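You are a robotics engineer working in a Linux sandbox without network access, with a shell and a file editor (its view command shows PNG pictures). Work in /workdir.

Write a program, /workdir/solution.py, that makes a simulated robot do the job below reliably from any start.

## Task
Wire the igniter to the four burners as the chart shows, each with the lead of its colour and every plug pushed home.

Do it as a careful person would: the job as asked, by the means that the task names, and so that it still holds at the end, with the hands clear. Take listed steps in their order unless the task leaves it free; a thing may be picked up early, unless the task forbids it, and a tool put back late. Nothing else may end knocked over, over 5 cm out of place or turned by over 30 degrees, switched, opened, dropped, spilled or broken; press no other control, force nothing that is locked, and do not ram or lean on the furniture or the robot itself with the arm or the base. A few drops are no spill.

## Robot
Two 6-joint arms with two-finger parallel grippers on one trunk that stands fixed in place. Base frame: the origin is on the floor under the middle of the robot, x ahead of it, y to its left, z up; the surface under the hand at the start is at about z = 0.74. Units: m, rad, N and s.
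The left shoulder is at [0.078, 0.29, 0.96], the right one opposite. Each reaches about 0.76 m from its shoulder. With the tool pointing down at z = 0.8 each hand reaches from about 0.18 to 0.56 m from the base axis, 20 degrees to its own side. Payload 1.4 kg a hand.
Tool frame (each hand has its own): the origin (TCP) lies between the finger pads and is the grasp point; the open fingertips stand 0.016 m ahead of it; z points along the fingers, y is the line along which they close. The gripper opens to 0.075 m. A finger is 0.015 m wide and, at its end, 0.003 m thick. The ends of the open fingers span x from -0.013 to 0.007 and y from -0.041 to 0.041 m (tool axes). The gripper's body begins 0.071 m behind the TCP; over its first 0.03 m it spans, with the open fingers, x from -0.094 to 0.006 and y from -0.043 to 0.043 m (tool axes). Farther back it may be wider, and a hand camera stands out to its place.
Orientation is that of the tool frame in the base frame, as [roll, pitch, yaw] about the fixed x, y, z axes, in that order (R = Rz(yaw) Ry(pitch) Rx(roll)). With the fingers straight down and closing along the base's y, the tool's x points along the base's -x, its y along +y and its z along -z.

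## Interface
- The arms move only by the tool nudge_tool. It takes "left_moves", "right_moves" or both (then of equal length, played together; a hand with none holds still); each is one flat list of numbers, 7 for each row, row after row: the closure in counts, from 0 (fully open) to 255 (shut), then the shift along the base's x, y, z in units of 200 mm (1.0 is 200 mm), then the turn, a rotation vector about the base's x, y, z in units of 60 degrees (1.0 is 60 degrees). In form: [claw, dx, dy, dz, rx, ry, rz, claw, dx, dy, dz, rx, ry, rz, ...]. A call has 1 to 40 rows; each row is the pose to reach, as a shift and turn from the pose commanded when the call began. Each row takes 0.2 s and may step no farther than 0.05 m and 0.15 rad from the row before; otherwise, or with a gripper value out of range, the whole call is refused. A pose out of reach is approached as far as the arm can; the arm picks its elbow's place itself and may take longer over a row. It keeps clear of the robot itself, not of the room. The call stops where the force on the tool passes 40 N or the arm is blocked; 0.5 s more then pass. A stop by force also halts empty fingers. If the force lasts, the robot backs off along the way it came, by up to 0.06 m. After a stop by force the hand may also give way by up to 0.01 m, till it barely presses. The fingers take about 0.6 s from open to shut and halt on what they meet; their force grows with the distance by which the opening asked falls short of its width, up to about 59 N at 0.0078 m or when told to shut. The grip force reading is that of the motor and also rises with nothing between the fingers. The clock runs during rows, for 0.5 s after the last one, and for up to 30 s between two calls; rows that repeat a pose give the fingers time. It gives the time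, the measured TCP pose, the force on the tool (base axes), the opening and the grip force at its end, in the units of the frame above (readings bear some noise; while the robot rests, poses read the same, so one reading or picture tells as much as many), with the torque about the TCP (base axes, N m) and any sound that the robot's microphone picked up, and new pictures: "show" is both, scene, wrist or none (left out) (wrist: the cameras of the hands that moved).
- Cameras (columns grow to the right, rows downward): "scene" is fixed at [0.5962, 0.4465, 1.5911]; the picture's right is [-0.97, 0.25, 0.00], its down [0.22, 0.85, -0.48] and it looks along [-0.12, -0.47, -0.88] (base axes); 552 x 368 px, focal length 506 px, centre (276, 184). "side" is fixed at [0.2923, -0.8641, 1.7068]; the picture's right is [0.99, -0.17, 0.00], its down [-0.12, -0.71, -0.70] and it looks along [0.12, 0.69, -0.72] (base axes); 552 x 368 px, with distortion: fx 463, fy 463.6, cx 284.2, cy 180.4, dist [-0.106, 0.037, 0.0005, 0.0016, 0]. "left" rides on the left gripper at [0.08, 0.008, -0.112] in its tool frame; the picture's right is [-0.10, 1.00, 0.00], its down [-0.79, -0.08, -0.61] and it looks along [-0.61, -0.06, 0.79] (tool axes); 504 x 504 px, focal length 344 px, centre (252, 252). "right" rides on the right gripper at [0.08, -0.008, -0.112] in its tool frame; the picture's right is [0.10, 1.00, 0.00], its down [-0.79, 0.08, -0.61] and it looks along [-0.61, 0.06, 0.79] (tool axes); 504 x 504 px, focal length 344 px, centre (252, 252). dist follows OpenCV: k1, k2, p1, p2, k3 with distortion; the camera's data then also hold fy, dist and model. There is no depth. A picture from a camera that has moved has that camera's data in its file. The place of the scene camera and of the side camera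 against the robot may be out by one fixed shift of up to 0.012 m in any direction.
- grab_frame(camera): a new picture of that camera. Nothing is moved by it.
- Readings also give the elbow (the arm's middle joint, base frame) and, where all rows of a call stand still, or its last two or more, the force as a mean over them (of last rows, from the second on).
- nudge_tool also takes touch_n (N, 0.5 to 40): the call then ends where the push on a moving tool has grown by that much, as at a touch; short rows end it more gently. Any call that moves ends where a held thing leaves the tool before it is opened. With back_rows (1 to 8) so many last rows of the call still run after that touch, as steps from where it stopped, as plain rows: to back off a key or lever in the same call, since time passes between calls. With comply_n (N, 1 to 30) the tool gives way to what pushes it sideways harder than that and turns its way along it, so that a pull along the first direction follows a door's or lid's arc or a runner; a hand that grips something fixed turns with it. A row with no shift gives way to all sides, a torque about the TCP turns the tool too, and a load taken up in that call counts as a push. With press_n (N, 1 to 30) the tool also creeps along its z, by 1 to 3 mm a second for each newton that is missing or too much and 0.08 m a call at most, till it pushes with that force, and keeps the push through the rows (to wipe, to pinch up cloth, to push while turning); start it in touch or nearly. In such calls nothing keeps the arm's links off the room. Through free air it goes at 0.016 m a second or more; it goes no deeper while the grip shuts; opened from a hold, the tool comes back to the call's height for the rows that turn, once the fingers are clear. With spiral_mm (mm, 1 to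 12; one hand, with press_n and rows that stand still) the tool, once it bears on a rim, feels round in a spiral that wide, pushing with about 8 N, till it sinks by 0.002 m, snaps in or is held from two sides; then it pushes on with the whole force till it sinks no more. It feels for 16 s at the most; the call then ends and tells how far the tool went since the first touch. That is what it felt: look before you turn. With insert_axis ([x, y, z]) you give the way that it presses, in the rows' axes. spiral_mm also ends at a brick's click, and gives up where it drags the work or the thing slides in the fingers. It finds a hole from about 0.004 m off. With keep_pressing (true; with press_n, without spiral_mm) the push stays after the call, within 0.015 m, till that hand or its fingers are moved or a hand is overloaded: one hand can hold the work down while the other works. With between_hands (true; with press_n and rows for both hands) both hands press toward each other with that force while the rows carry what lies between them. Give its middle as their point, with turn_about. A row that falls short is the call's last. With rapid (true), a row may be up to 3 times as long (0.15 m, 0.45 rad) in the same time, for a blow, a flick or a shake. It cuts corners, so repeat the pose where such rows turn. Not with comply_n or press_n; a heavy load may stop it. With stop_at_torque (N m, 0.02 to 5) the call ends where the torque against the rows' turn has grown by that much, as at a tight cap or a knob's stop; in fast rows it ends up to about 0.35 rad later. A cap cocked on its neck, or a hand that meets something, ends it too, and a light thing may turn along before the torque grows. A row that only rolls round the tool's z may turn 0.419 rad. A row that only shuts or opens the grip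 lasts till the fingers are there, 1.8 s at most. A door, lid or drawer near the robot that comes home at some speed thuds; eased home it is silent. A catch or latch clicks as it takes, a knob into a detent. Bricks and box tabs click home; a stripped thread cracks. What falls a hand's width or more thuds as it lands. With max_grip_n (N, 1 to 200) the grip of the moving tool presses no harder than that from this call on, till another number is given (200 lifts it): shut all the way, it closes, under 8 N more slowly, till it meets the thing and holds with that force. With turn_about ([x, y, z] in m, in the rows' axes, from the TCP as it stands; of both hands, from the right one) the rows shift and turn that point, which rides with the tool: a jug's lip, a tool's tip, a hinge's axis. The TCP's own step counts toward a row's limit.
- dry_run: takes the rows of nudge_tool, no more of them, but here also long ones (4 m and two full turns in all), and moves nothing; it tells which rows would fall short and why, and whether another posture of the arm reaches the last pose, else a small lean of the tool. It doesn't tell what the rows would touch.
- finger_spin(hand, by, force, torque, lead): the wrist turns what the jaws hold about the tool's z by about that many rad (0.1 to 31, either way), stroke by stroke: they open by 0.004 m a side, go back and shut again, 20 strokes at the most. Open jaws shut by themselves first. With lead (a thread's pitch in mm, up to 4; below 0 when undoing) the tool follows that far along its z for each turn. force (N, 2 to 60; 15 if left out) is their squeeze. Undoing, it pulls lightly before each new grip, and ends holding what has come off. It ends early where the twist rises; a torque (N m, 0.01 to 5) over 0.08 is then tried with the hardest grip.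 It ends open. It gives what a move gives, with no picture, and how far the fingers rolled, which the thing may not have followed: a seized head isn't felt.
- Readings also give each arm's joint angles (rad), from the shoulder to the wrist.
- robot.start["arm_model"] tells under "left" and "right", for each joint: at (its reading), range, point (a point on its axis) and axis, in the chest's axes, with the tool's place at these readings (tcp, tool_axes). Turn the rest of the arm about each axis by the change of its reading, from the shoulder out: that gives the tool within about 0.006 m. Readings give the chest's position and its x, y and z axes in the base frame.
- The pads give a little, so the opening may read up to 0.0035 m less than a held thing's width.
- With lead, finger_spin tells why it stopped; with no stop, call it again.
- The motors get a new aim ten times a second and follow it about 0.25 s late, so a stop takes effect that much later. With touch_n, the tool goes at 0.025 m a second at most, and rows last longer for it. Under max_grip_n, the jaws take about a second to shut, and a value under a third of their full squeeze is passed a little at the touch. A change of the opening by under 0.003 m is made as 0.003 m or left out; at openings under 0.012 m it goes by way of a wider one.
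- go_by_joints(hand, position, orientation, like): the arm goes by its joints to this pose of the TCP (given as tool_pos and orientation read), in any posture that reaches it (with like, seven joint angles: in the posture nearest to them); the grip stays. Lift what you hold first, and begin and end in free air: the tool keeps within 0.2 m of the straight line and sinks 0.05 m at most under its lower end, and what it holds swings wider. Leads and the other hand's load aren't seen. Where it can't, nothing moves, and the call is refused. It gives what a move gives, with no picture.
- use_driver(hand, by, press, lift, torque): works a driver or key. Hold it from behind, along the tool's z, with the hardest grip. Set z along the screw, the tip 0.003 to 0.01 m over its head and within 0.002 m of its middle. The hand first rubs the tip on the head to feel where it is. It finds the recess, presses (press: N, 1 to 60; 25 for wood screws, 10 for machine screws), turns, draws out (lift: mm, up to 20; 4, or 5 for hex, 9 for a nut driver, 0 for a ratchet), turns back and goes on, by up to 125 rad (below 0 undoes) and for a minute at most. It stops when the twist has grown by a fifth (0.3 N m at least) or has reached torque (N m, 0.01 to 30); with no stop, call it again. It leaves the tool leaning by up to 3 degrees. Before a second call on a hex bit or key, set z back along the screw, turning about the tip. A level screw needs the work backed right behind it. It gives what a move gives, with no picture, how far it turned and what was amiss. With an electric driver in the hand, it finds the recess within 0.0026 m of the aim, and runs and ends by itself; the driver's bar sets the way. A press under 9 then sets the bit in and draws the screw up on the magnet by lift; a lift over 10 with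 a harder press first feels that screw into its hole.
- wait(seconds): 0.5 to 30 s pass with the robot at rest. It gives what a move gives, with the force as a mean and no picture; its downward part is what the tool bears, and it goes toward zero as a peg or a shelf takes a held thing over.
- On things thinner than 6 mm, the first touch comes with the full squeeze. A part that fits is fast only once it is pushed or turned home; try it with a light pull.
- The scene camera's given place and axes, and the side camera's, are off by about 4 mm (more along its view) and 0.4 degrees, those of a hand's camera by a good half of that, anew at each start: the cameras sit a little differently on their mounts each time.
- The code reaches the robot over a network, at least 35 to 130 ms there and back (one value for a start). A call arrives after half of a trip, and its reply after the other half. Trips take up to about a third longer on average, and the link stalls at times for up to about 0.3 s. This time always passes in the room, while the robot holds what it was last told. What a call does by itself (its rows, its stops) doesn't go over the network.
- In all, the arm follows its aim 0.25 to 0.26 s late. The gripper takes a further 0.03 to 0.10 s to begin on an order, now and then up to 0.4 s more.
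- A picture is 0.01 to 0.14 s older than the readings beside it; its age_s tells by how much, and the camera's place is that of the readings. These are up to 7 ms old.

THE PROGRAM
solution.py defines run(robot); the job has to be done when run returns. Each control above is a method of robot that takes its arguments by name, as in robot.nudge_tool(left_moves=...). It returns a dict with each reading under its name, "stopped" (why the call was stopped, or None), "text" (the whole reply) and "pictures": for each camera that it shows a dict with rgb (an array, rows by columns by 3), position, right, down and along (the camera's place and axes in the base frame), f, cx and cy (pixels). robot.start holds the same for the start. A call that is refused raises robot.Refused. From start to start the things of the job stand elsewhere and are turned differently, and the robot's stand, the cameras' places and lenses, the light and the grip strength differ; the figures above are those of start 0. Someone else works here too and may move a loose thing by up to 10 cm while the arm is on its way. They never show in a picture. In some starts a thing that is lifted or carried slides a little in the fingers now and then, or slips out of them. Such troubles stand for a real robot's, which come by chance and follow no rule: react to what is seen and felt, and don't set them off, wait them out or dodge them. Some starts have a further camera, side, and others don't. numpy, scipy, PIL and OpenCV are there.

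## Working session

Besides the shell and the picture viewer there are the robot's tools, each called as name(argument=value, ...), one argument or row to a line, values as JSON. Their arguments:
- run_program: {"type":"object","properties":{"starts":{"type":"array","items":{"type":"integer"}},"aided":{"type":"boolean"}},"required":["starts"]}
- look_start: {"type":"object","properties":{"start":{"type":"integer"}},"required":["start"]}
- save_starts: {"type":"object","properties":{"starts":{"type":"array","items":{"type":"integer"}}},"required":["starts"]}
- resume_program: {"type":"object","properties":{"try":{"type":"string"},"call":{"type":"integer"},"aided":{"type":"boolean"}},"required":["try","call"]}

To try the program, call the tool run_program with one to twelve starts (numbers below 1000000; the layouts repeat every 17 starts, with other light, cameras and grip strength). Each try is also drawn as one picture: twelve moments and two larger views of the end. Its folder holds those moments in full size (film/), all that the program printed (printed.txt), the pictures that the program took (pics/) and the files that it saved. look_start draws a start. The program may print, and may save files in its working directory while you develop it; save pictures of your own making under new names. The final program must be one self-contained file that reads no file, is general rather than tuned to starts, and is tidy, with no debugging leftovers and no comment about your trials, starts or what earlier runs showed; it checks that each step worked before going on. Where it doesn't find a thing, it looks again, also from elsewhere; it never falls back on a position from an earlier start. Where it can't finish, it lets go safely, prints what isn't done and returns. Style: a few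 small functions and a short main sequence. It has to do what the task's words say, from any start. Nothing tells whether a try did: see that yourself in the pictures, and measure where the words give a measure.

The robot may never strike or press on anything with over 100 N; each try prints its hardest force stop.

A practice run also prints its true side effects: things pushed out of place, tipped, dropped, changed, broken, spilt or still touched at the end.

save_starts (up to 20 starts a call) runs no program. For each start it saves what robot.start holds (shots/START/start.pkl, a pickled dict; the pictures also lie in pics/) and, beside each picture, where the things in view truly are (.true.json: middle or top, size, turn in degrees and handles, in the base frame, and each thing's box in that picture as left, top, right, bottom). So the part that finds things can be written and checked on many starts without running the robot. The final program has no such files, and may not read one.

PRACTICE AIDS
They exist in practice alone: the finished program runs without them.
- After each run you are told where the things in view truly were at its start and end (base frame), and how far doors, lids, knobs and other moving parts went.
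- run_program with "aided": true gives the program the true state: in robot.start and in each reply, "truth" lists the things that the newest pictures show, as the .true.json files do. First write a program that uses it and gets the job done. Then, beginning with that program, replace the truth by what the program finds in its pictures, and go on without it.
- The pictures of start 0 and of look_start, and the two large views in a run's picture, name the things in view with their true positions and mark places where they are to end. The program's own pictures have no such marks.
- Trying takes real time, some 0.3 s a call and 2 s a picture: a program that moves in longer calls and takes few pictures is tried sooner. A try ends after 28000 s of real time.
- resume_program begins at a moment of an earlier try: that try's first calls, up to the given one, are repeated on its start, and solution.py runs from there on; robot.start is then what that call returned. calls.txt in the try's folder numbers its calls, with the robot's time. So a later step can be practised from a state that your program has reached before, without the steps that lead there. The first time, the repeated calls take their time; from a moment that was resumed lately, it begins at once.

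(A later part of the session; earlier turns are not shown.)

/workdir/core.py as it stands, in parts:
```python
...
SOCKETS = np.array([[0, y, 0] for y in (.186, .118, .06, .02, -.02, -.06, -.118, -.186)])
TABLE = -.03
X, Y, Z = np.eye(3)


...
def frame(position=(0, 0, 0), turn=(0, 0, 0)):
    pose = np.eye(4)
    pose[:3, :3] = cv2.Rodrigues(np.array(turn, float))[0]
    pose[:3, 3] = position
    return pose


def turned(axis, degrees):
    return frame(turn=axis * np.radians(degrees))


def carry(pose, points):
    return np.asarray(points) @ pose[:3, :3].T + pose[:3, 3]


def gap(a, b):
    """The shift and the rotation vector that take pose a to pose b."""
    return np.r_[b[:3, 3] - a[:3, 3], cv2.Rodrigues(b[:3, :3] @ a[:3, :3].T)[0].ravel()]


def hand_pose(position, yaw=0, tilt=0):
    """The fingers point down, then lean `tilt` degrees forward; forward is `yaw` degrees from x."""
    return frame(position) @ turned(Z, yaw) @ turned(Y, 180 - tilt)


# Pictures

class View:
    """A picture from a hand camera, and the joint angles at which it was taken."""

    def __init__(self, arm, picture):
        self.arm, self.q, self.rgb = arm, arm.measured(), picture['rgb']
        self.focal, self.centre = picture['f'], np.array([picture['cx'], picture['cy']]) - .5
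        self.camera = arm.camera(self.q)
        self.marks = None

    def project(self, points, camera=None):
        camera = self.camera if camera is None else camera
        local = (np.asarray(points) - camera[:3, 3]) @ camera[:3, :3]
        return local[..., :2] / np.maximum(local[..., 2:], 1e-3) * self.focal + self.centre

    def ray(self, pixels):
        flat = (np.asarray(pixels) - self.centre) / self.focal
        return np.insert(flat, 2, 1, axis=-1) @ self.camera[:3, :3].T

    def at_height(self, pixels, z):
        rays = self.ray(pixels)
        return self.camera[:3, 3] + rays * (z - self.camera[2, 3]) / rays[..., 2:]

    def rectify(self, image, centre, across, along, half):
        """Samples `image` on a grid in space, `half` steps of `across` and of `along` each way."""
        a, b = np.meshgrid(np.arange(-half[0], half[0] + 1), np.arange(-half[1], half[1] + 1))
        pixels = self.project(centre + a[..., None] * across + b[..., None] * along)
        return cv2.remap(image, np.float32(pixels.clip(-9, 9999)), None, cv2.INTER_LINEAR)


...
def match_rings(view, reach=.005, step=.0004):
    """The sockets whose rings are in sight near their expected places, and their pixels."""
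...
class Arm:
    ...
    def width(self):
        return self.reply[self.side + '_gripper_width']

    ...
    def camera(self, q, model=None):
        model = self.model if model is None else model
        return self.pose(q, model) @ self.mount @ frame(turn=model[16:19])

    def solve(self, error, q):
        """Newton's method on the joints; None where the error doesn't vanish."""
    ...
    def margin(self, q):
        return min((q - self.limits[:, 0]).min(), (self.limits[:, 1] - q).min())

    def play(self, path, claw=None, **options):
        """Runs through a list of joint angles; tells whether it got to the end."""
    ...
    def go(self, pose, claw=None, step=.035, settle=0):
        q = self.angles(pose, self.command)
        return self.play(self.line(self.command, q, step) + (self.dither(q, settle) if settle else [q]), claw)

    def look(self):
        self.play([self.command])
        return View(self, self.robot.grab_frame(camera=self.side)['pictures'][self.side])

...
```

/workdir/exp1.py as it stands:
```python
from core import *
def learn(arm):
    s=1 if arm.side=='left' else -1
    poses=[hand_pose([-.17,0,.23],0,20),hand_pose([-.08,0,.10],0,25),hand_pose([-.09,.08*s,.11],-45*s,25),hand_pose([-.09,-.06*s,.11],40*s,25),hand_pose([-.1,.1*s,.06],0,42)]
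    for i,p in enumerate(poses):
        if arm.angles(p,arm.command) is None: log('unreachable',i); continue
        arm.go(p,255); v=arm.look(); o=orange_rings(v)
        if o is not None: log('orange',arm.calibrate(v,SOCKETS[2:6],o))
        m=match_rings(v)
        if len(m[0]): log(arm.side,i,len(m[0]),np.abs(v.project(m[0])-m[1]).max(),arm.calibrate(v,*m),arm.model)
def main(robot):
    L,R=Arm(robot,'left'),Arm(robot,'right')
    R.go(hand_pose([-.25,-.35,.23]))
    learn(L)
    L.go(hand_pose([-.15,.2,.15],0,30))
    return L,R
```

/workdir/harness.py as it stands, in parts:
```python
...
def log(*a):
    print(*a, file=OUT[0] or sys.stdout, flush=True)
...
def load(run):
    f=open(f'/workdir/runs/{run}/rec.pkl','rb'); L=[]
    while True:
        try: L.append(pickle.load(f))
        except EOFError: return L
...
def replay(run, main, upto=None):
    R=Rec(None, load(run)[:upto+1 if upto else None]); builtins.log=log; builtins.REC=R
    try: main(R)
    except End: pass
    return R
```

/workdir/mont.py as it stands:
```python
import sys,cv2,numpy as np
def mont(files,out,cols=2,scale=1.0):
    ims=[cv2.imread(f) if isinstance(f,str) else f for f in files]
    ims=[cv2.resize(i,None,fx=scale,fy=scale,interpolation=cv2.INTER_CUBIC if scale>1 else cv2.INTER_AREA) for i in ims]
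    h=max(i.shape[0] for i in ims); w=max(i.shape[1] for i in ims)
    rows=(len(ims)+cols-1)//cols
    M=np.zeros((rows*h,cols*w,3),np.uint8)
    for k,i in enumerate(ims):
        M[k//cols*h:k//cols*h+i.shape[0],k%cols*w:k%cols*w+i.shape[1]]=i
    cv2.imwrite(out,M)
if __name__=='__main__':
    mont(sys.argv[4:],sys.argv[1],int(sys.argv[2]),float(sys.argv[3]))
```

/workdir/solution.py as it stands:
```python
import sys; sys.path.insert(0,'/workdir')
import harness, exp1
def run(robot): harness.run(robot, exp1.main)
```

run_program(
  starts=[0],
  aided=true,
)

```text
start 0: the program ran to its end; ended at 26 s after 17 calls; force stops 0; side effects: none; picture: runs/010_start0/film.png
truly, at the start (base frame, m): red ignition lead middle [0.377, 0.01, 0.743]; red lead plug middle [0.379, 0.207, 0.746], turned 2.0 degrees; red lead plug middle [0.391, -0.186, 0.746], turned -178.0 degrees; yellow ignition lead middle [0.337, -0.075, 0.743]; yellow lead plug middle [0.296, 0.117, 0.746], turned 13.0 degrees; yellow lead plug middle [0.393, -0.264, 0.746], turned -166.0 degrees; blue ignition lead middle [0.322, 0.09, 0.744]; blue lead plug middle [0.333, 0.287, 0.746], turned -2.0 degrees; blue lead plug middle [0.292, -0.103, 0.747], turned 156.0 degrees; white ignition lead middle [0.431, 0.039, 0.743]; white lead plug middle [0.45, 0.235, 0.746], turned -3.0 degrees; white lead plug middle [0.428, -0.158, 0.746], turned 177.0 degrees
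truly, at the end (base frame, m): red ignition lead middle [0.377, 0.01, 0.743]; red lead plug middle [0.379, 0.207, 0.746], turned 2.0 degrees; red lead plug middle [0.391, -0.186, 0.746], turned -178.0 degrees; yellow ignition lead middle [0.337, -0.075, 0.743]; yellow lead plug middle [0.296, 0.117, 0.746], turned 13.0 degrees; yellow lead plug middle [0.393, -0.264, 0.746], turned -166.0 degrees; blue ignition lead middle [0.322, 0.09, 0.744]; blue lead plug middle [0.333, 0.287, 0.746], turned -2.0 degrees; blue lead plug middle [0.292, -0.103, 0.747], turned 156.0 degrees; white ignition lead middle [0.431, 0.039, 0.743]; white lead plug middle [0.45, 0.235, 0.746], turned -3.0 degrees; white lead plug middle [0.428, -0.158, 0.746], turned 177.0 degrees
```

```bash
cd /workdir; cat runs/010_start0/log.txt; cat runs/010_start0/calls.txt; python3 mont.py v/a.png 3 0.8 $(ls runs/010_start0/pics/*left.png | tail -5)
```

```text
orange 0.0596582487755255
left 0 8 1.9178180364406785 0.03196366914484212 [ 0.478  -0.0149  0.7732 -0.0333 -0.0012  0.0081  0.0038 -0.0062 -0.0142  0.0058  0.0423  0.0008 -0.0004  0.0003  0.      0.0008  0.0001 -0.0001 -0.0002]
orange 0.07148249878136935
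left 1 7 0.7572202201914138 0.08743598988196952 [ 0.4668 -0.0042  0.7754  0.0011 -0.0001 -0.01    0.0098  0.0306 -0.0214  0.0429  0.0337  0.0009  0.0001 -0.0005 -0.0001  0.0015  0.0003  0.0004 -0.0004]
left 2 5 4.189463050375679 0.12858101608029826 [ 0.4663 -0.0033  0.7733  0.0061  0.     -0.0001  0.0017  0.0312 -0.0254  0.0478  0.0399 -0.0042 -0.007  -0.0004  0.0025  0.0003  0.0006  0.0018  0.0003]
orange 0.19848687080574076
left 3 7 1.2646861289697853 0.2249751303652152 [ 0.466  -0.0062  0.7664  0.017   0.0003  0.0212 -0.0132  0.0307 -0.0288  0.0615  0.0345  0.0172 -0.0159 -0.0013  0.0012  0.0007  0.0029  0.0008 -0.0005]
orange 0.32772552675575356
left 4 6 1.6203869815368535 0.35581632229252347 [ 0.467  -0.0069  0.7714  0.0067  0.      0.0302 -0.0064  0.0307 -0.0296  0.05    0.009  -0.0192  0.0228 -0.0021  0.0011 -0.002   0.0004  0.0017  0.0004]
END calls 17 t 26.1 real 39 cpu 5
1 2.4 s nudge_tool
2 4.2 s nudge_tool
3 5.0 s nudge_tool
4 5.1 s grab_frame
5 7.5 s nudge_tool
6 8.2 s nudge_tool
7 8.3 s grab_frame
8 11.3 s nudge_tool
9 12.1 s nudge_tool
10 12.2 s grab_frame
11 16.7 s nudge_tool
12 17.5 s nudge_tool
13 17.6 s grab_frame
14 22.1 s nudge_tool
15 22.9 s nudge_tool
16 22.9 s grab_frame
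17 26.1 s nudge_tool
```

```bash
cd /workdir; cat > t1.py <<'E'
import pickle,cv2,numpy as np,json
from mont import mont
def classes(rgb):
    hsv=cv2.cvtColor(cv2.GaussianBlur(np.float32(rgb)/255,(0,0),.6),cv2.COLOR_RGB2HSV)
    h,s,v=cv2.split(hsv)
    mat=(h>120)&(h<180)&(s>.28)&(v>.15)
    v=v/np.median(v[mat])
    out=np.zeros(h.shape,np.uint8)
    out[mat]=1
    out[((h<13)|(h>335))&(s>.45)&(v>.4)]=2
    out[(h>35)&(h<75)&(s>.42)&(v>.5)]=3
    out[(h>198)&(h<240)&(s>.42)&(v>.4)]=4
    out[(s<.24)&(v>.85)]=5
    return out,(np.median(h[mat]),np.median(s[mat]),np.median(hsv[...,2][mat]))
PAL=np.uint8([[0,0,0],[0,90,0],[0,0,255],[0,255,255],[255,80,0],[255,255,255]])
if __name__=='__main__':
  ims=[]
  for n in range(17):
    st=pickle.load(open(f'shots/{n}/start.pkl','rb'))
    for k in('left','right'):
        rgb=st['pictures'][k]['rgb']; c,m=classes(rgb); print(n,k,np.round(m,2),end='; ')
        if k=='left' and n<12: ims+=[rgb[:230,:,::-1],PAL[c][:230]]
  mont(ims,'v/a.png',4,.8)
E
python3 t1.py
```

```text
0 left [154.16   0.47   0.61]; 0 right [156.2    0.49   0.61]; 1 left [154.57   0.51   0.5 ]; 1 right [155.79   0.49   0.53]; 2 left [154.17   0.46   0.64]; 2 right [156.49   0.48   0.56]; 3 left [153.9    0.48   0.63]; 3 right [156.23   0.49   0.67]; 4 left [153.66   0.47   0.77]; 4 right [155.66   0.47   0.6 ]; 5 left [153.88   0.48   0.63]; 5 right [158.95   0.52   0.65]; 6 left [156.54   0.47   0.66]; 6 right [150.07   0.45   0.57]; 7 left [158.29   0.49   0.63]; 7 right [154.52   0.47   0.57]; 8 left [150.94   0.47   0.58]; 8 right [148.83   0.46   0.55]; 9 left [154.74   0.48   0.68]; 9 right [158.13   0.48   0.7 ]; 10 left [148.76   0.46   0.57]; 10 right [145.38   0.44   0.61]; 11 left [148.42   0.45   0.7 ]; 11 right [151.72   0.48   0.75]; 12 left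 [159.79   0.48   0.62]; 12 right [156.12   0.49   0.53]; 13 left [149.42   0.47   0.53]; 13 right [144.77   0.45   0.51]; 14 left [147.74   0.46   0.47]; 14 right [150.36   0.47   0.5 ]; 15 left [157.54   0.49   0.58]; 15 right [155.85   0.48   0.62]; 16 left [155.36   0.49   0.57]; 16 right [156.36   0.49   0.57]; 
```

View /workdir/v/a.png

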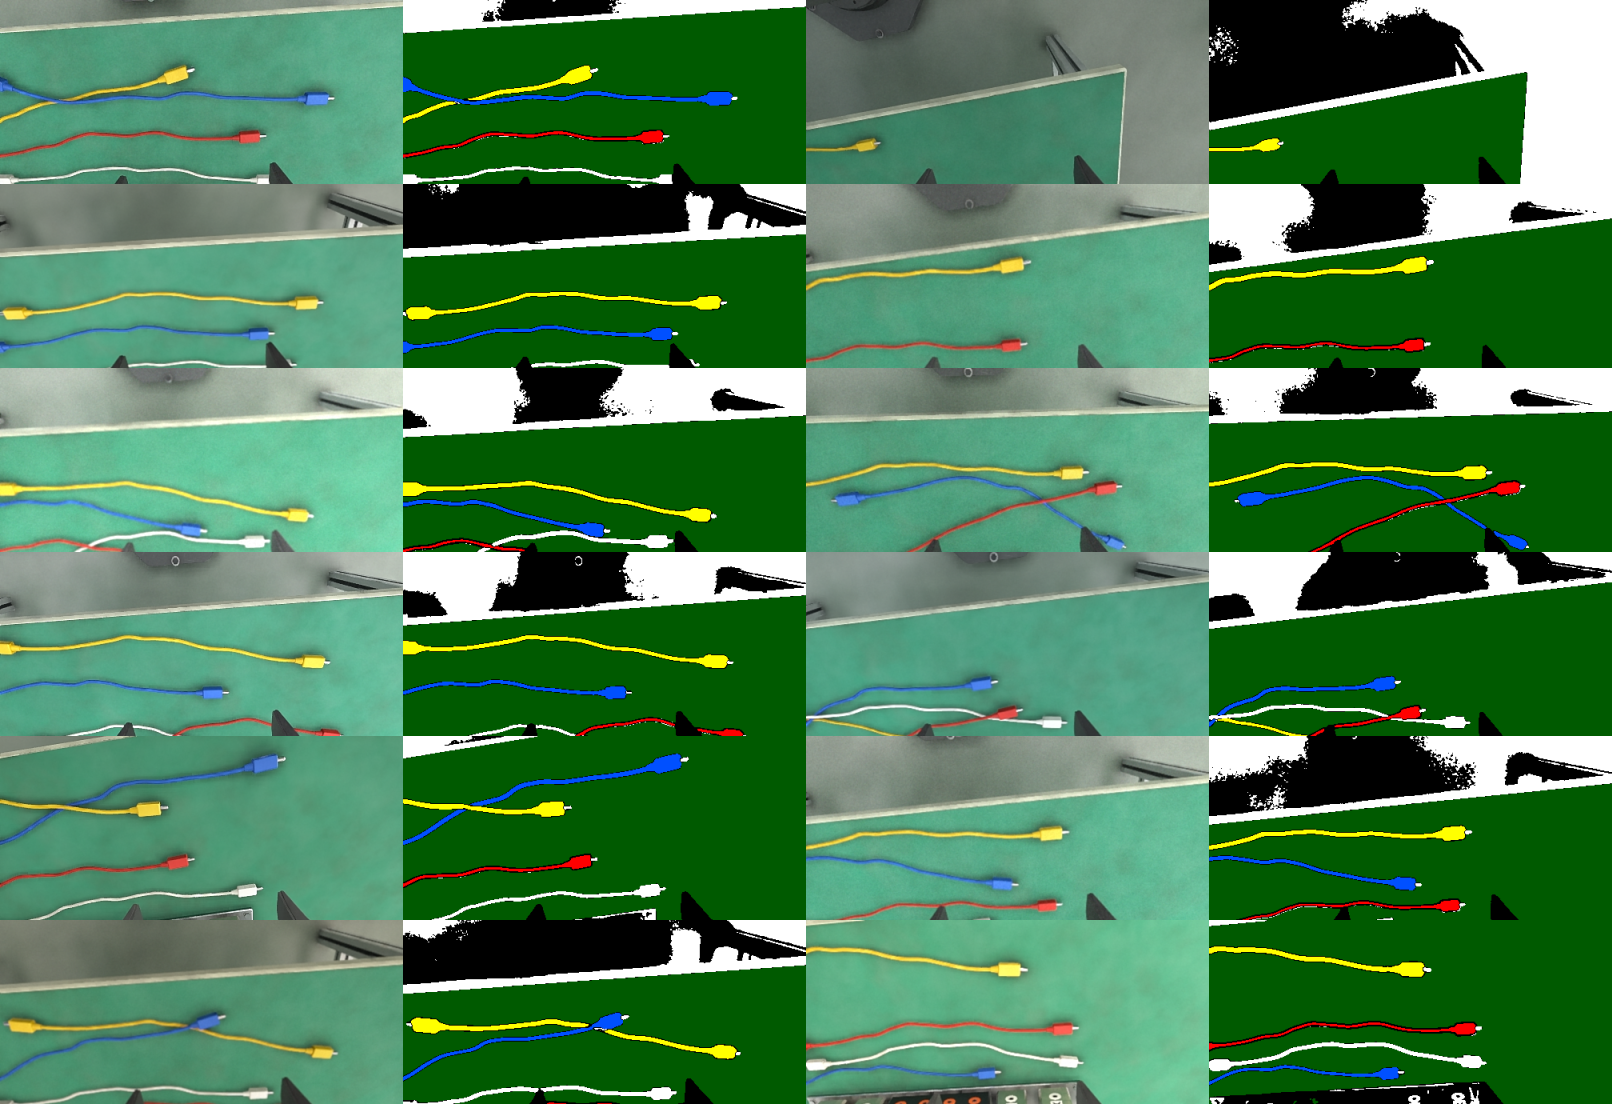

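```bash
cd /workdir; python3 - <<'E'
s=open('core.py').read()
s=s.replace('''X, Y, Z = np.eye(3)
''','''LYING = TABLE + .0065
X, Y, Z = np.eye(3)
COLOURS = ('red', 'yellow', 'blue', 'white')
''')
s=s.replace('''        self.marks = None

''','''        self.masks, self.marks = colour_masks(self.rgb), None

''')
s=s.replace('''class View:''','''def colour_masks(rgb):
    """Sorts the pixels by colour, after balancing the picture on the green mat."""
    rgb = cv2.GaussianBlur(np.float32(rgb) / 255, (0, 0), .6)
    for _ in range(2):
        hue, saturation, value = cv2.split(cv2.cvtColor(rgb, cv2.COLOR_RGB2HSV))
        mat = (hue > 120) & (hue < 182) & (saturation > .28) & (value > .12)
        if mat.sum() > 2000:
            rgb = rgb * np.float32([.31, .6, .475]) / np.median(rgb[mat][::7], axis=0)
    return {'mat': mat,
            'red': ((hue < 13) | (hue > 335)) & (saturation > .4) & (value > .25),
            'yellow': (hue > 33) & (hue < 75) & (saturation > .42) & (value > .3),
            'blue': (hue > 198) & (hue < 240) & (saturation > .42) & (value > .25),
            'white': (saturation < .22) & (value > .5)}


class View:''')
s=s.replace('''# Arms
''','''# Plugs: a plug's frame lies in the middle of its body, with x along the pin.

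def solid(*sections):
    """Points on round cross-sections, each given by its place along x and its radius."""
    angles = np.arange(10) * np.pi / 5
    return np.array([[x, r * np.cos(a), r * np.sin(a)] for x, r in sections for a in angles])


BODY = np.array([np.roll([.0013, 0, 0], i) * sign * 0 + (np.array([.013, .0065, .0065]) - .0009 * (np.arange(3) != i)) * sign
                 for i in range(3) for sign in 2 * np.array(list(np.ndindex(2, 2, 2))) - 1])
SLEEVE, CABLE, PIN = solid((-.013, .0042), (-.023, .003)), solid((-.023, .0023), (-.031, .0023)), solid((.013, .002), (.022, .002))


def outside(view, pose, parts, pixels):
    """How far each pixel lies outside the outline of a plug's parts, in pixels."""
    distances = []
    for part in parts:
        hull = cv2.convexHull(np.float32(view.project(carry(pose, part))))[:, 0]
        normals = (np.roll(hull, -1, 0) - hull)[:, ::-1] * np.float32([1, -1])
        normals /= np.linalg.norm(normals, axis=1)[:, None] + 1e-9
        distances.append((normals @ pixels.T - (normals * hull).sum(1)[:, None]).max(0))
    return np.min(distances, axis=0)


def evidence(view, colour, pose, reach):
    """The pixels within `reach` of a plug that show its colour (True) or the mat (False)."""
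    scale = view.focal / np.linalg.norm(pose[:3, 3] - view.camera[:3, 3])
    corners = view.project(carry(pose, np.r_[BODY, CABLE, PIN]))
    (left, top), (right, bottom) = np.clip([corners.min(0) - reach * scale, corners.max(0) + reach * scale], 0, 9999).astype(int)
    own, mat = (view.masks[name][top:bottom, left:right] for name in (colour, 'mat'))
    rows, columns = np.nonzero(own | mat)
    return np.float32(np.c_[columns + left, rows + top]), own[rows, columns], scale


def fit_plug(views, colour, guess, spread, blurs=(.003, .0007)):
    """Fits a plug's outline to the pictures; `spread` tells how far off each of the guess's six
    coordinates may be. Gives the pose, the share of the body that was seen, and the misfit."""
    parts, spread, x = [BODY, SLEEVE, CABLE] + [PIN] * (colour == 'white'), np.array(spread), np.zeros(6)

    def pose(x):
        return guess @ frame(*np.split(x * spread, 2))

    def residuals(x):
        shares = [np.clip(.5 - outside(view, pose(x), parts, pixels) / max(blur * scale, 1.5), 0, 1) - own
                  for view, (pixels, own, scale) in zip(views, seen)]
        return np.r_[np.concatenate(shares), x]

    for blur in blurs:
        seen = [evidence(view, colour, pose(x), 2 * blur + .002) for view in views]
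        x = least_squares(residuals, x, jac=lambda x: slopes(residuals, x, 2e-4 * np.array([1, 1, 1, 50, 50, 50]) / spread), ftol=1e-3, max_nfev=12).x
    right = wrong = area = 0
    for view, (pixels, own, scale) in zip(views, seen):
        distance = outside(view, pose(x), parts + [PIN], pixels)
        right += (own & (outside(view, pose(x), [BODY], pixels) < 0)).sum()
        wrong += (~own & (distance < -1)).sum() + (own & (distance > 1) & (distance < .003 * scale)).sum()
        area += cv2.contourArea(cv2.convexHull(np.float32(view.project(carry(pose(x), BODY)))))
    return pose(x), right / area, wrong / area


def slopes(function, x, steps):
    base = function(x)
    return np.transpose([(function(x + step * unit) - base) / step for step, unit in zip(steps, np.eye(len(x)))])


def find_plugs(view, colour):
    """The plugs of a colour that lie on the mat in a picture."""
    step, centre = .001, np.array([-.13, 0, LYING])
    plan = view.rectify(np.uint8(view.masks[colour]) * 255, centre, X * step, Y * step, (250, 560))
    depth = cv2.distanceTransform(np.uint8(plan > 127), cv2.DIST_L2, 5) * step
    count, labels = cv2.connectedComponents(np.uint8(depth > .005))
    plugs = []
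    for label in range(1, count):
        rows, columns = np.nonzero(labels == label)
        if len(rows) > 700:
            continue
        place = centre + step * np.array([columns.mean() - 250, rows.mean() - 560, 0])
        guesses = [frame(place) @ turned(Z, yaw) for yaw in range(0, 360, 20)]
        pixels, own, _ = evidence(view, colour, guesses[0], .03)
        guess = min(guesses, key=lambda g: ((outside(view, g, [BODY, SLEEVE, CABLE], pixels) < 0) != own).sum())
        plugs.append(fit_plug([view], colour, guess, [.005, .005, 1e-4, 1e-3, 1e-3, .3]))
    return plugs


# Arms
''')
s=s.replace("np.roll([.0013, 0, 0], i) * sign * 0 + ","")
open('core.py','w').write(s)
E
cat > dbg.py <<'E'
import cv2,numpy as np,core
from mont import mont
def draw(view,pose,im=None,scale=1,col=(255,0,255)):
    im=cv2.resize(view.rgb[...,::-1],None,fx=scale,fy=scale,interpolation=cv2.INTER_CUBIC) if im is None else im
    for part in (core.BODY,core.SLEEVE,core.PIN):
        h=cv2.convexHull(np.float32(view.project(core.carry(pose,part))))
        cv2.polylines(im,[np.int32(((h+.5)*scale-.5)*16)],True,col,1,cv2.LINE_AA,4)
    return im
def crop(view,pose,half=50,scale=4,extra=()):
    im=draw(view,pose,None,scale)
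    for p in extra: cv2.circle(im,tuple(np.int32(((view.project(p)+.5)*scale-.5)*16)),40,(0,255,255),1,cv2.LINE_AA,4)
    c=(view.project(pose[:3,3])*scale).astype(int); h=half*scale
    im=cv2.copyMakeBorder(im,h,h,h,h,cv2.BORDER_CONSTANT); c=c.clip(0,504*scale)
    return im[c[1]:c[1]+2*h,c[0]:c[0]+2*h]
def desc(p):
    a=p[:3,0]; return f"({p[0,3]*1e3:.1f},{p[1,3]*1e3:.1f},{p[2,3]*1e3:.1f}|yaw {np.degrees(np.arctan2(a[1],a[0])):.1f} pitch {np.degrees(np.arcsin(a[2])):.1f} roll {np.degrees(np.arcsin(p[2,1])):.1f})"
E
cat > t2.py <<'E'
import harness,exp1,time
from core import *
from dbg import *
out=[]
def m(r): out.extend(exp1.main(r))
harness.replay('010_start0',m)
L=out[0]; ims=[]
for v in L.views:
    v.camera=L.camera(v.q)
    for c in COLOURS:
        t=time.time()
        for p,a,b in find_plugs(v,c):
            print(c,desc(p),round(a,2),round(b,2),round(time.time()-t,2))
            if a>.6 and b<.3: ims.append(crop(v,p,40,3))
mont(ims,'v/a.png',6)
E
python3 t2.py
```

```text
orange 0.0596582487755255
left 0 8 1.9178180364406785 0.03196366914484212 [ 0.478  -0.0149  0.7732 -0.0333 -0.0012  0.0081  0.0038 -0.0062 -0.0142  0.0058  0.0423  0.0008 -0.0004  0.0003  0.      0.0008  0.0001 -0.0001 -0.0002]
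orange 0.07148249878136935
left 1 7 0.7572202201914138 0.08743598988196952 [ 0.4668 -0.0042  0.7754  0.0011 -0.0001 -0.01    0.0098  0.0306 -0.0214  0.0429  0.0337  0.0009  0.0001 -0.0005 -0.0001  0.0015  0.0003  0.0004 -0.0004]
left 2 5 4.189463050375679 0.12858101608029826 [ 0.4663 -0.0033  0.7733  0.0061  0.     -0.0001  0.0017  0.0312 -0.0254  0.0478  0.0399 -0.0042 -0.007  -0.0004  0.0025  0.0003  0.0006  0.0018  0.0003]
orange 0.19848687080574076
left 3 7 1.2646861289697853 0.2249751303652152 [ 0.466  -0.0062  0.7664  0.017   0.0003  0.0212 -0.0132  0.0307 -0.0288  0.0615  0.0345  0.0172 -0.0159 -0.0013  0.0012  0.0007  0.0029  0.0008 -0.0005]
orange 0.32772552675575356
left 4 6 1.6203869815368535 0.35581632229252347 [ 0.467  -0.0069  0.7714  0.0067  0.      0.0302 -0.0064  0.0307 -0.0296  0.05    0.009  -0.0192  0.0228 -0.0021  0.0011 -0.002   0.0004  0.0017  0.0004]
red (-92.1,-183.4,-23.5|yaw -88.6 pitch 0.0 roll -0.0) 0.91 0.01 0.33
red (-102.6,205.2,-23.5|yaw 91.5 pitch 0.0 roll 0.0) 0.91 0.01 0.34
white (110.0,-246.0,-23.5|yaw -130.2 pitch 0.0 roll 0.0) 0.64 0.04 2.98
white (113.2,-242.6,-23.5|yaw 48.9 pitch -0.0 roll -0.0) 0.65 0.03 2.99
white (53.1,-224.6,-23.5|yaw -95.8 pitch 0.0 roll 0.0) 0.56 0.11 3.01
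white (4.5,-218.4,-23.5|yaw -40.5 pitch -0.0 roll -0.0) 0.61 0.21 3.01
white (55.9,-213.5,-23.5|yaw 80.2 pitch -0.0 roll -0.0) 0.52 0.09 3.02
white (-55.7,-155.2,-23.5|yaw -93.0 pitch 0.0 roll 0.0) 0.97 0.01 3.02
white (112.3,-157.4,-23.5|yaw -102.1 pitch -0.0 roll 0.0) 0.76 0.07 3.05
white (56.0,-142.1,-23.5|yaw -94.7 pitch -0.0 roll 0.0) 0.7 0.13 3.08
white (59.1,-130.2,-23.5|yaw 84.0 pitch -0.0 roll -0.0) 0.71 0.07 3.11
white (85.3,-117.6,-23.5|yaw 4.2 pitch 0.0 roll -0.0) 0.46 0.09 3.15
white (93.6,-35.0,-23.5|yaw -84.0 pitch 0.0 roll 0.0) 0.97 0.25 3.15
white (92.5,-8.9,-23.5|yaw 77.2 pitch -0.0 roll -0.0) 0.89 0.27 3.18
white (93.7,1.7,-23.5|yaw 88.8 pitch -0.0 roll -0.0) 0.92 0.28 3.21
white (93.7,31.6,-23.5|yaw 89.9 pitch -0.0 roll -0.0) 0.97 0.26 3.25
white (86.7,17.7,-23.5|yaw 98.2 pitch 0.0 roll -0.0) 0.83 0.39 3.28
white (55.3,143.1,-23.5|yaw 90.9 pitch 0.0 roll -0.0) 0.56 0.1 3.28
white (58.9,155.5,-23.5|yaw 74.7 pitch 0.0 roll -0.0) 0.58 0.11 3.28
white (1.4,212.0,-23.5|yaw 90.3 pitch -0.0 roll 0.0) 0.65 0.09 3.28
white (54.4,216.8,-23.5|yaw -88.0 pitch -0.0 roll 0.0) 0.71 0.14 3.31
white (8.1,217.9,-23.5|yaw -176.9 pitch -0.0 roll 0.0) 0.84 0.13 3.34
white (-33.6,231.8,-23.5|yaw 86.0 pitch 0.0 roll -0.0) 0.95 0.01 3.38
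white (56.4,232.1,-23.5|yaw 61.2 pitch 0.0 roll 0.0) 0.91 0.14 3.41
white (115.2,234.7,-23.5|yaw -52.7 pitch -0.0 roll 0.0) 0.66 0.04 3.44
white (111.2,238.6,-23.5|yaw 131.9 pitch 0.0 roll -0.0) 0.67 0.04 3.48
yellow (103.7,-256.8,-23.5|yaw -143.2 pitch -0.0 roll -0.0) 0.53 0.05 0.54
yellow (100.8,-162.9,-23.5|yaw -133.3 pitch -0.0 roll -0.0) 0.49 0.07 0.54
yellow (111.0,-147.5,-23.5|yaw 66.2 pitch -0.0 roll 0.0) 0.46 0.05 0.54
yellow (98.0,160.7,-23.5|yaw -104.4 pitch -0.0 roll -0.0) 0.39 0.0 0.54
yellow (96.3,174.1,-23.5|yaw 112.4 pitch -0.0 roll 0.0) 0.34 0.01 0.54
white (79.1,-251.5,-23.5|yaw -103.3 pitch 0.0 roll -0.0) 0.91 0.18 2.32
white (21.8,-212.8,-23.4|yaw -13.1 pitch 0.0 roll 0.0) 0.87 0.26 2.33
white (10.4,-203.0,-23.5|yaw -99.2 pitch 0.0 roll 0.0) 0.92 0.16 2.35
white (121.0,-217.0,-23.5|yaw 129.9 pitch -0.0 roll -0.0) 0.74 0.13 2.37
white (-55.0,-153.8,-23.5|yaw 86.3 pitch -0.0 roll -0.0) 0.95 0.03 2.39
white (70.8,-158.3,-23.5|yaw -121.9 pitch -0.0 roll 0.0) 0.84 0.35 2.41
white (116.3,-46.9,-23.5|yaw -32.6 pitch 0.0 roll -0.0) 0.76 0.16 2.41
white (57.1,-25.7,-23.5|yaw -162.9 pitch 0.0 roll -0.0) 0.55 0.08 2.43
white (124.2,2.0,-23.5|yaw -86.2 pitch -0.0 roll -0.0) 0.95 0.27 2.43
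white (122.6,8.8,-23.5|yaw -80.6 pitch -0.0 roll 0.0) 0.91 0.38 2.45
white (106.5,26.3,-23.5|yaw -110.7 pitch -0.0 roll 0.0) 0.79 0.3 2.45
white (122.5,41.7,-23.4|yaw 77.3 pitch 0.0 roll -0.0) 0.93 0.36 2.47
white (95.6,79.5,-23.5|yaw -64.0 pitch -0.0 roll 0.0) 0.55 0.0 2.47
white (96.7,85.7,-23.5|yaw 96.7 pitch -0.0 roll 0.0) 0.58 0.0 2.47
white (80.6,170.1,-23.5|yaw 88.8 pitch 0.0 roll -0.0) 0.9 0.23 2.47
white (87.1,145.2,-23.5|yaw -50.3 pitch -0.0 roll 0.0) 0.68 0.23 2.5
white (32.9,139.4,-23.5|yaw 47.8 pitch 0.0 roll 0.0) 0.63 0.08 2.52
white (100.0,143.8,-23.5|yaw 29.7 pitch 0.0 roll 0.0) 0.61 0.12 2.55
white (6.5,173.5,-23.5|yaw -141.0 pitch -0.0 roll 0.0) 0.6 0.03 2.59
red (16.9,-568.8,-23.5|yaw 21.2 pitch 0.0 roll 0.0) 0.65 0.05 0.46
red (51.4,-564.6,-23.5|yaw 23.7 pitch 0.0 roll 0.0) 0.56 0.02 0.47
red (-92.2,-179.7,-23.5|yaw 92.2 pitch 0.0 roll 0.0) 0.88 0.02 0.47
yellow (100.5,-574.7,-23.5|yaw -168.0 pitch 0.0 roll 0.0) 0.84 0.03 0.68
yellow (115.2,-566.0,-23.5|yaw 29.2 pitch 0.0 roll -0.0) 0.74 0.07 0.69
yellow (102.1,-323.4,-23.5|yaw 45.5 pitch -0.0 roll 0.0) 0.63 0.01 0.69
yellow (-89.6,-258.6,-23.5|yaw -77.0 pitch 0.0 roll 0.0) 0.98 0.03 0.71
yellow (87.5,-240.5,-23.5|yaw 0.0 pitch 0.0 roll 0.0) 0.24 0.0 0.72
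yellow (83.0,92.7,-23.5|yaw -110.8 pitch -0.0 roll 0.0) 0.4 0.08 0.72
yellow (82.2,98.2,-23.5|yaw -121.8 pitch -0.0 roll 0.0) 0.42 0.07 0.72
yellow (85.9,111.9,-23.5|yaw 91.1 pitch -0.0 roll -0.0) 0.41 0.07 0.72
white (70.4,-321.7,-23.5|yaw -118.2 pitch 0.0 roll 0.0) 0.72 0.06 1.91
white (67.7,-300.1,-23.5|yaw 72.4 pitch -0.0 roll -0.0) 0.75 0.09 1.93
white (66.9,-225.9,-23.5|yaw -111.5 pitch 0.0 roll 0.0) 0.86 0.16 1.95
white (64.1,-203.5,-23.5|yaw 53.0 pitch -0.0 roll -0.0) 0.82 0.12 1.98
white (-55.7,-152.0,-23.5|yaw -93.8 pitch 0.0 roll 0.0) 0.97 0.02 2.0
white (98.3,-90.0,-23.5|yaw -138.3 pitch -0.0 roll 0.0) 0.84 0.24 2.02
white (90.0,-39.1,-23.5|yaw -141.9 pitch -0.0 roll 0.0) 0.74 0.25 2.04
white (81.3,14.4,-23.5|yaw -110.3 pitch -0.0 roll 0.0) 0.55 0.0 2.06
white (82.4,21.8,-23.5|yaw 63.7 pitch 0.0 roll -0.0) 0.53 0.0 2.06
white (86.5,71.8,-23.5|yaw -39.4 pitch 0.0 roll -0.0) 0.57 0.16 2.06
white (80.5,73.8,-23.5|yaw -38.8 pitch 0.0 roll 0.0) 0.61 0.19 2.06
white (67.5,111.7,-23.4|yaw 81.2 pitch 0.0 roll -0.0) 0.84 0.25 2.08
white (83.0,126.6,-23.4|yaw 31.6 pitch 0.0 roll -0.0) 0.67 0.2 2.1
white (85.8,125.8,-23.4|yaw 37.2 pitch 0.0 roll -0.0) 0.61 0.2 2.12
white (38.1,157.7,-23.5|yaw -50.4 pitch -0.0 roll -0.0) 0.74 0.23 2.14
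white (15.9,173.6,-23.4|yaw 164.1 pitch -0.0 roll 0.0) 0.94 0.07 2.17
red (-102.5,200.8,-23.5|yaw 91.8 pitch 0.0 roll 0.0) 0.85 0.02 0.26
yellow (91.4,-118.4,-23.5|yaw -108.9 pitch -0.0 roll -0.0) 0.43 0.01 0.4
yellow (116.3,199.6,-23.5|yaw -43.6 pitch -0.0 roll 0.0) 0.28 0.04 0.4
yellow (117.9,297.7,-23.5|yaw -42.9 pitch -0.0 roll -0.0) 0.39 0.01 0.4
white (35.7,-152.1,-23.5|yaw -16.7 pitch -0.0 roll -0.0) 0.87 0.04 3.31
white (99.3,-142.6,-23.5|yaw -31.1 pitch 0.0 roll 0.0) 0.68 0.1 3.32
white (62.5,-132.9,-23.4|yaw 48.8 pitch 0.0 roll 0.0) 0.44 0.18 3.33
white (69.0,-126.6,-23.5|yaw -86.8 pitch -0.0 roll 0.0) 0.64 0.21 3.33
white (74.0,-101.6,-23.5|yaw 83.3 pitch -0.0 roll -0.0) 0.82 0.26 3.35
white (57.7,-113.2,-23.5|yaw -135.2 pitch -0.0 roll 0.0) 0.77 0.27 3.36
white (88.7,-88.6,-23.5|yaw 41.6 pitch 0.0 roll -0.0) 0.74 0.24 3.38
white (117.7,7.5,-23.5|yaw -75.4 pitch -0.0 roll 0.0) 0.96 0.23 3.39
white (111.9,13.9,-23.5|yaw -38.5 pitch 0.0 roll 0.0) 0.88 0.34 3.41
white (117.9,39.7,-23.5|yaw 100.8 pitch 0.0 roll -0.0) 0.96 0.31 3.41
white (91.2,128.1,-23.5|yaw -60.1 pitch 0.0 roll -0.0) 0.47 0.0 3.41
white (87.9,139.4,-23.5|yaw 119.9 pitch 0.0 roll -0.0) 0.49 0.0 3.41
white (33.5,162.1,-23.5|yaw 56.4 pitch 0.0 roll 0.0) 0.62 0.09 3.41
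white (76.9,188.7,-23.5|yaw -12.4 pitch -0.0 roll 0.0) 0.65 0.18 3.43
white (70.7,205.6,-23.5|yaw 99.9 pitch 0.0 roll -0.0) 0.74 0.17 3.46
white (-0.1,204.7,-23.5|yaw 90.3 pitch -0.0 roll 0.0) 0.49 0.09 3.5
white (-33.7,226.6,-23.5|yaw 86.5 pitch 0.0 roll 0.0) 0.93 0.02 3.5
white (76.5,223.2,-23.5|yaw 88.3 pitch 0.0 roll -0.0) 0.86 0.14 3.53
white (25.0,223.1,-23.5|yaw 6.2 pitch 0.0 roll 0.0) 0.65 0.16 3.56
white (32.4,242.3,-23.5|yaw 56.2 pitch 0.0 roll -0.0) 0.87 0.17 3.59
white (40.0,255.3,-23.5|yaw 50.3 pitch 0.0 roll 0.0) 0.84 0.13 3.62
white (79.1,304.3,-23.5|yaw 127.3 pitch 0.0 roll -0.0) 0.78 0.16 3.65
white (94.3,311.7,-23.5|yaw -23.9 pitch -0.0 roll 0.0) 0.6 0.17 3.68
white (95.1,315.2,-23.5|yaw -10.9 pitch -0.0 roll 0.0) 0.6 0.18 3.71
white (117.8,338.2,-23.5|yaw -7.8 pitch 0.0 roll 0.0) 0.41 0.17 3.71
white (91.7,570.5,-23.5|yaw -26.8 pitch 0.0 roll 0.0) 0.94 0.14 3.71
red (-104.8,200.7,-23.5|yaw -88.6 pitch 0.0 roll -0.0) 0.73 0.06 0.35
white (141.7,-31.3,-23.5|yaw 106.4 pitch -0.0 roll -0.0) 0.72 0.07 1.98
white (140.5,33.6,-23.5|yaw -136.4 pitch -0.0 roll 0.0) 0.73 0.09 1.99
white (140.6,32.7,-23.4|yaw 127.4 pitch -0.0 roll -0.0) 0.78 0.1 2.01
white (56.6,123.8,-23.4|yaw -58.7 pitch 0.0 roll 0.0) 0.58 0.13 2.02
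white (64.0,121.5,-23.5|yaw 39.5 pitch 0.0 roll -0.0) 0.72 0.09 2.02
white (118.1,123.6,-23.5|yaw -138.9 pitch -0.0 roll 0.0) 0.55 0.15 2.03
white (63.3,121.9,-23.5|yaw 43.4 pitch 0.0 roll -0.0) 0.7 0.08 2.03
white (14.5,151.2,-23.5|yaw -0.2 pitch 0.0 roll 0.0) 0.83 0.1 2.05
white (122.5,173.5,-23.4|yaw -62.4 pitch 0.0 roll 0.0) 0.98 0.21 2.06
white (116.7,174.0,-23.4|yaw 128.3 pitch -0.0 roll -0.0) 0.92 0.18 2.09
white (117.1,173.9,-23.4|yaw 128.6 pitch -0.0 roll -0.0) 0.94 0.17 2.12
white (50.9,205.6,-23.5|yaw -27.9 pitch 0.0 roll 0.0) 0.55 0.14 2.15
white (81.2,213.4,-23.5|yaw 145.3 pitch -0.0 roll -0.0) 0.51 0.15 2.15
white (-40.0,228.1,-23.5|yaw 85.9 pitch -0.0 roll 0.0) 0.9 0.02 2.15
white (-1.8,212.6,-23.5|yaw -17.8 pitch -0.0 roll 0.0) 0.45 0.11 2.18
white (112.7,222.4,-23.5|yaw 149.8 pitch -0.0 roll -0.0) 0.58 0.14 2.18
```

```bash
cd /workdir; cat > exp2.py <<'E'
from core import *
from dbg import *
import exp1
def truth(col):
    log('   truth',[(t['centre'],t['yaw'],t['tilt']) for t in REC.last.get('truth',[]) if t['name']==col+' lead plug'])
def grasp_pose(plug,tilt,back=.003,up=.001):
    yaw=np.degrees(np.arctan2(plug[1,0],plug[0,0]))
    return hand_pose(carry(plug,[-back,0,0])+Z*(up-.0065),yaw,tilt)@frame([-.006,0,-.016])
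def main(robot):
    L,R=exp1.main(robot)
    plug=frame([-.092,-.183,LYING])@turned(Z,-88.6); tilt=40
    L.go(frame(Z*.12)@grasp_pose(plug,10,-.03),claw=160); v1=L.look()
    plug,a,b=fit_plug([v1],'red',plug,[.005,.005,1e-4,1e-3,1e-3,.3]); log(desc(plug),a,b)
    L.go(frame(Z*.04)@grasp_pose(plug,tilt),settle=8); v2=L.look()
    plug,a,b=fit_plug([v1,v2],'red',plug,[.005,.005,.005,.05,.05,.3]); log(desc(plug),a,b)
    ims=[crop(v1,plug),crop(v2,plug)]
    g=grasp_pose(plug,tilt)
    L.go(g,step=.01,settle=10); v3=L.look(); log('off',gap(g,L.pose())); ims.append(crop(v3,plug))
    L.play([L.command]*4,255); log('width',L.width())
    hold=np.linalg.inv(L.pose())@plug; log(hold)
    L.go(frame(Z*.06)@g,step=.015)
    want=frame([-.023-.03,.06,0])@np.linalg.inv(hold)
    L.go(frame([-.04,0,.04])@want); v4=L.look()
    L.go(want,settle=10); v5=L.look()
    for v in(v4,v5):
        p,a,b=fit_plug([v],'red',L.pose(v.q)@hold,[.003,.002,.002,.02,.05,.02]); log(desc(np.linalg.inv(L.pose(v.q)@hold)@p),a,b)
        m=match_rings(v); log(m[0][:,1],v.project(m[0])-m[1])
        ims.append(crop(v,p,extra=SOCKETS))
    mont(ims,'dbg.png',3)
    return L,R,hold,v4,v5
E
sed -i 's/exp1/exp2/g' solution.py; sed -i 's/exp2.main)/exp2.main, ("010_start0",17))/' solution.py; cat solution.py
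```

```text
import sys; sys.path.insert(0,'/workdir')
import harness, exp2
def run(robot): harness.run(robot, exp2.main, ("010_start0",17))
```

resume_program(
  try="010_start0",
  call=17,
  aided=true,
)

```text
start 0: the program ran to its end; ended at 26 s after 0 calls; force stops 0; side effects: none; picture: runs/011_start0/film.png
truly, at the start (base frame, m): red ignition lead middle [0.377, 0.01, 0.743]; red lead plug middle [0.379, 0.207, 0.746], turned 2.0 degrees; red lead plug middle [0.391, -0.186, 0.746], turned -178.0 degrees; yellow ignition lead middle [0.337, -0.075, 0.743]; yellow lead plug middle [0.296, 0.117, 0.746], turned 13.0 degrees; yellow lead plug middle [0.393, -0.264, 0.746], turned -166.0 degrees; blue ignition lead middle [0.322, 0.09, 0.744]; blue lead plug middle [0.333, 0.287, 0.746], turned -2.0 degrees; blue lead plug middle [0.292, -0.103, 0.747], turned 156.0 degrees; white ignition lead middle [0.431, 0.039, 0.743]; white lead plug middle [0.45, 0.235, 0.746], turned -3.0 degrees; white lead plug middle [0.428, -0.158, 0.746], turned 177.0 degrees
truly, at the end (base frame, m): red ignition lead middle [0.377, 0.01, 0.743]; red lead plug middle [0.379, 0.207, 0.746], turned 2.0 degrees; red lead plug middle [0.391, -0.186, 0.746], turned -178.0 degrees; yellow ignition lead middle [0.337, -0.075, 0.743]; yellow lead plug middle [0.296, 0.117, 0.746], turned 13.0 degrees; yellow lead plug middle [0.393, -0.264, 0.746], turned -166.0 degrees; blue ignition lead middle [0.322, 0.09, 0.744]; blue lead plug middle [0.333, 0.287, 0.746], turned -2.0 degrees; blue lead plug middle [0.292, -0.103, 0.747], turned 156.0 degrees; white ignition lead middle [0.431, 0.039, 0.743]; white lead plug middle [0.45, 0.235, 0.746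], turned -3.0 degrees; white lead plug middle [0.428, -0.158, 0.746], turned 177.0 degrees
e.py", line 317, in go
    return self.play(self.line(self.command, q, step) + (self.dither(q, settle) if settle else [q]), claw)
                     ~~~~~~~~~^^^^^^^^^^^^^^^^^^^^^^^
  File "/workdir/core.py", line 307, in line
    move = gap(self.chain(start)[0], self.chain(end)[0])
                                     ~~~~~~~~~~^^^^^
  File "/workdir/core.py", line 243, in chain
    for axis, point, angle in zip(self.axes, self.points, q - self.zero):
                                                          ~~^~~~~~~~~~~
TypeError: unsupported operand type(s) for -: 'NoneType' and 'float'
```

```bash
cd /workdir; cat > t2.py <<'E'
import harness,exp1,exp2,time
from core import *
from dbg import *
out=[]
harness.log=lambda *a:None
def m(r): out.extend(exp1.main(r))
harness.replay('010_start0',m)
L=out[0]
plug=frame([-.092,-.183,LYING])@turned(Z,-88.6)
for name,p in [('top',frame(Z*.12)@exp2.grasp_pose(plug,10,-.03)),('top',frame(Z*.10)@exp2.grasp_pose(plug,20,-.05)),('hover',frame(Z*.04)@exp2.grasp_pose(plug,40)),('g',exp2.grasp_pose(plug,40)),('ins',hand_pose([-.05,.06,.01],0,40))]:
    q=L.solve(lambda q: gap(L.pose(q),p),L.command); print(name,q, q is not None and L.margin(q))
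print(L.limits.T)
E
python3 t2.py
```

```text
top None False
top None False
hover [ 0.9173  0.944   1.2306  0.3134  1.2164 -0.5526] 1.115528688463748
g [ 0.9173  1.0206  1.2536  0.2137  1.2164 -0.5526] 1.038924599674072
ins [ 0.7207  0.5482  2.0572 -0.0787  2.0421  0.5485] 0.9971176236815769
[[-2.5831 -1.5359  0.0349 -1.5359  0.0349 -2.0595]
 [ 3.0194  2.0595  3.0543  1.5359  3.1067  2.0595]]
```

```bash
cd /workdir; python3 - <<'E'
s=open('core.py').read()
s=s.replace('''# Pictures
''','''def view_pose(point, distance, yaw, dip):
    """The hand's pose from which its camera sees a point clear of the fingers, `dip` degrees down."""
    return hand_pose(point, yaw, 74 - dip) @ frame(distance * np.array([.274, 0, -.962]) - [.08, 0, -.112])


# Pictures
''')
open('core.py','w').write(s)
s=open('exp2.py').read()
s=s.replace("L.go(frame(Z*.12)@grasp_pose(plug,10,-.03),claw=160)","L.go(view_pose(plug[:3,3],.24,-60,52),claw=160)")
open('exp2.py','w').write(s)
s=open('t2.py').read()
s=s.replace("frame(Z*.12)@exp2.grasp_pose(plug,10,-.03)","view_pose(plug[:3,3],.24,-60,52)").replace("print(name,q,","print(name,p[:3,3],q,")
open('t2.py','w').write(s)
E
python3 t2.py
```

```text
top [-0.1077 -0.1559  0.0921] [ 0.9956  1.0226  0.7246  0.9559  1.5836 -0.0916] 0.5799933415195399
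top [-0.0908 -0.2332  0.0881] None False
hover [-0.0922 -0.1743  0.0271] [ 0.9173  0.944   1.2306  0.3134  1.2164 -0.5526] 1.115528688463748
g [-0.0922 -0.1743 -0.0129] [ 0.9173  1.0206  1.2536  0.2137  1.2164 -0.5526] 1.038924599674072
ins [-0.05  0.06  0.01] [ 0.7207  0.5482  2.0572 -0.0787  2.0421  0.5485] 0.9971176236815769
[[-2.5831 -1.5359  0.0349 -1.5359  0.0349 -2.0595]
 [ 3.0194  2.0595  3.0543  1.5359  3.1067  2.0595]]
```

resume_program(
  try="010_start0",
  call=17,
  aided=true,
)

```text
start 0: the program ran to its end; ended at 58 s after 17 calls; force stops 0; side effects: spark red lead b is still touched; picture: runs/012_start0/film.png
truly, at the start (base frame, m): red ignition lead middle [0.377, 0.01, 0.743]; red lead plug middle [0.379, 0.207, 0.746], turned 2.0 degrees; red lead plug middle [0.391, -0.186, 0.746], turned -178.0 degrees; yellow ignition lead middle [0.337, -0.075, 0.743]; yellow lead plug middle [0.296, 0.117, 0.746], turned 13.0 degrees; yellow lead plug middle [0.393, -0.264, 0.746], turned -166.0 degrees; blue ignition lead middle [0.322, 0.09, 0.744]; blue lead plug middle [0.333, 0.287, 0.746], turned -2.0 degrees; blue lead plug middle [0.292, -0.103, 0.747], turned 156.0 degrees; white ignition lead middle [0.431, 0.039, 0.743]; white lead plug middle [0.45, 0.235, 0.746], turned -3.0 degrees; white lead plug middle [0.428, -0.158, 0.746], turned 177.0 degrees
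truly, at the end (base frame, m): red ignition lead middle [0.33, 0.093, 0.761]; red lead plug middle [0.388, 0.234, 0.749], turned -24.0 degrees; red lead plug middle [0.425, 0.059, 0.777], turned -90.0 degrees; yellow ignition lead middle [0.337, -0.076, 0.743]; yellow lead plug middle [0.296, 0.117, 0.746], turned 13.0 degrees; yellow lead plug middle [0.394, -0.265, 0.746], turned -167.0 degrees; blue ignition lead middle [0.319, 0.09, 0.744]; blue lead plug middle [0.333, 0.287, 0.746], turned -2.0 degrees; blue lead plug middle [0.292, -0.103, 0.747], turned 156.0 degrees; white ignition lead middle [0.431, 0.039, 0.743]; white lead plug middle [0.45, 0.235, 0.746], turned -3.0 degrees; white lead plug middle [0.428, -0.158, 0.746], turned 177.0 degrees; wiring chart middle [0.745, 0.008, 0.873], turned -79.0 degrees
```

```bash
cd /workdir; d=$(ls -d runs/* | tail -1); echo $d; tail -n +10 $d/log.txt; cp $d/dbg.png v/a.png
```

```text
runs/012_start0
(-98.0,-181.8,-23.5|yaw -89.2 pitch 0.0 roll -0.0) 0.9276089493289188 0.023668138059422854
(-95.9,-184.7,-28.9|yaw -89.8 pitch 8.7 roll 3.3) 0.9415404158365053 0.03881885806249302
off [ 0.0007 -0.0016  0.0033 -0.0064 -0.0046  0.0008]
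width 0.0117
[[-0.8518 -0.029  -0.5231  0.004 ]
 [-0.      0.9985 -0.0553 -0.001 ]
 [ 0.5239 -0.0471 -0.8505  0.0156]
 [ 0.      0.      0.      1.    ]]
(-1.5,-1.4,2.6|yaw 3.7 pitch 12.2 roll 0.7) 0.7751529327676657 0.07436891605889044
[ 0.186  0.118  0.02  -0.02  -0.06  -0.118] [[-0.4301 -0.1055]
 [-0.755  -0.2907]
 [-0.823  -0.3688]
 [-1.4271 -0.6591]
 [-1.531  -0.7005]
 [-1.8188 -0.8785]]
(-3.2,-0.7,5.8|yaw 5.5 pitch 16.1 roll -1.0) 0.69370848548034 0.057809040456695
[ 0.118  0.02  -0.02  -0.06 ] [[ 1.6076  0.4016]
 [ 0.9934  0.1083]
 [ 0.8934 -0.142 ]
 [ 0.9061 -0.2981]]
END calls 34 t None real 77 cpu 8
```

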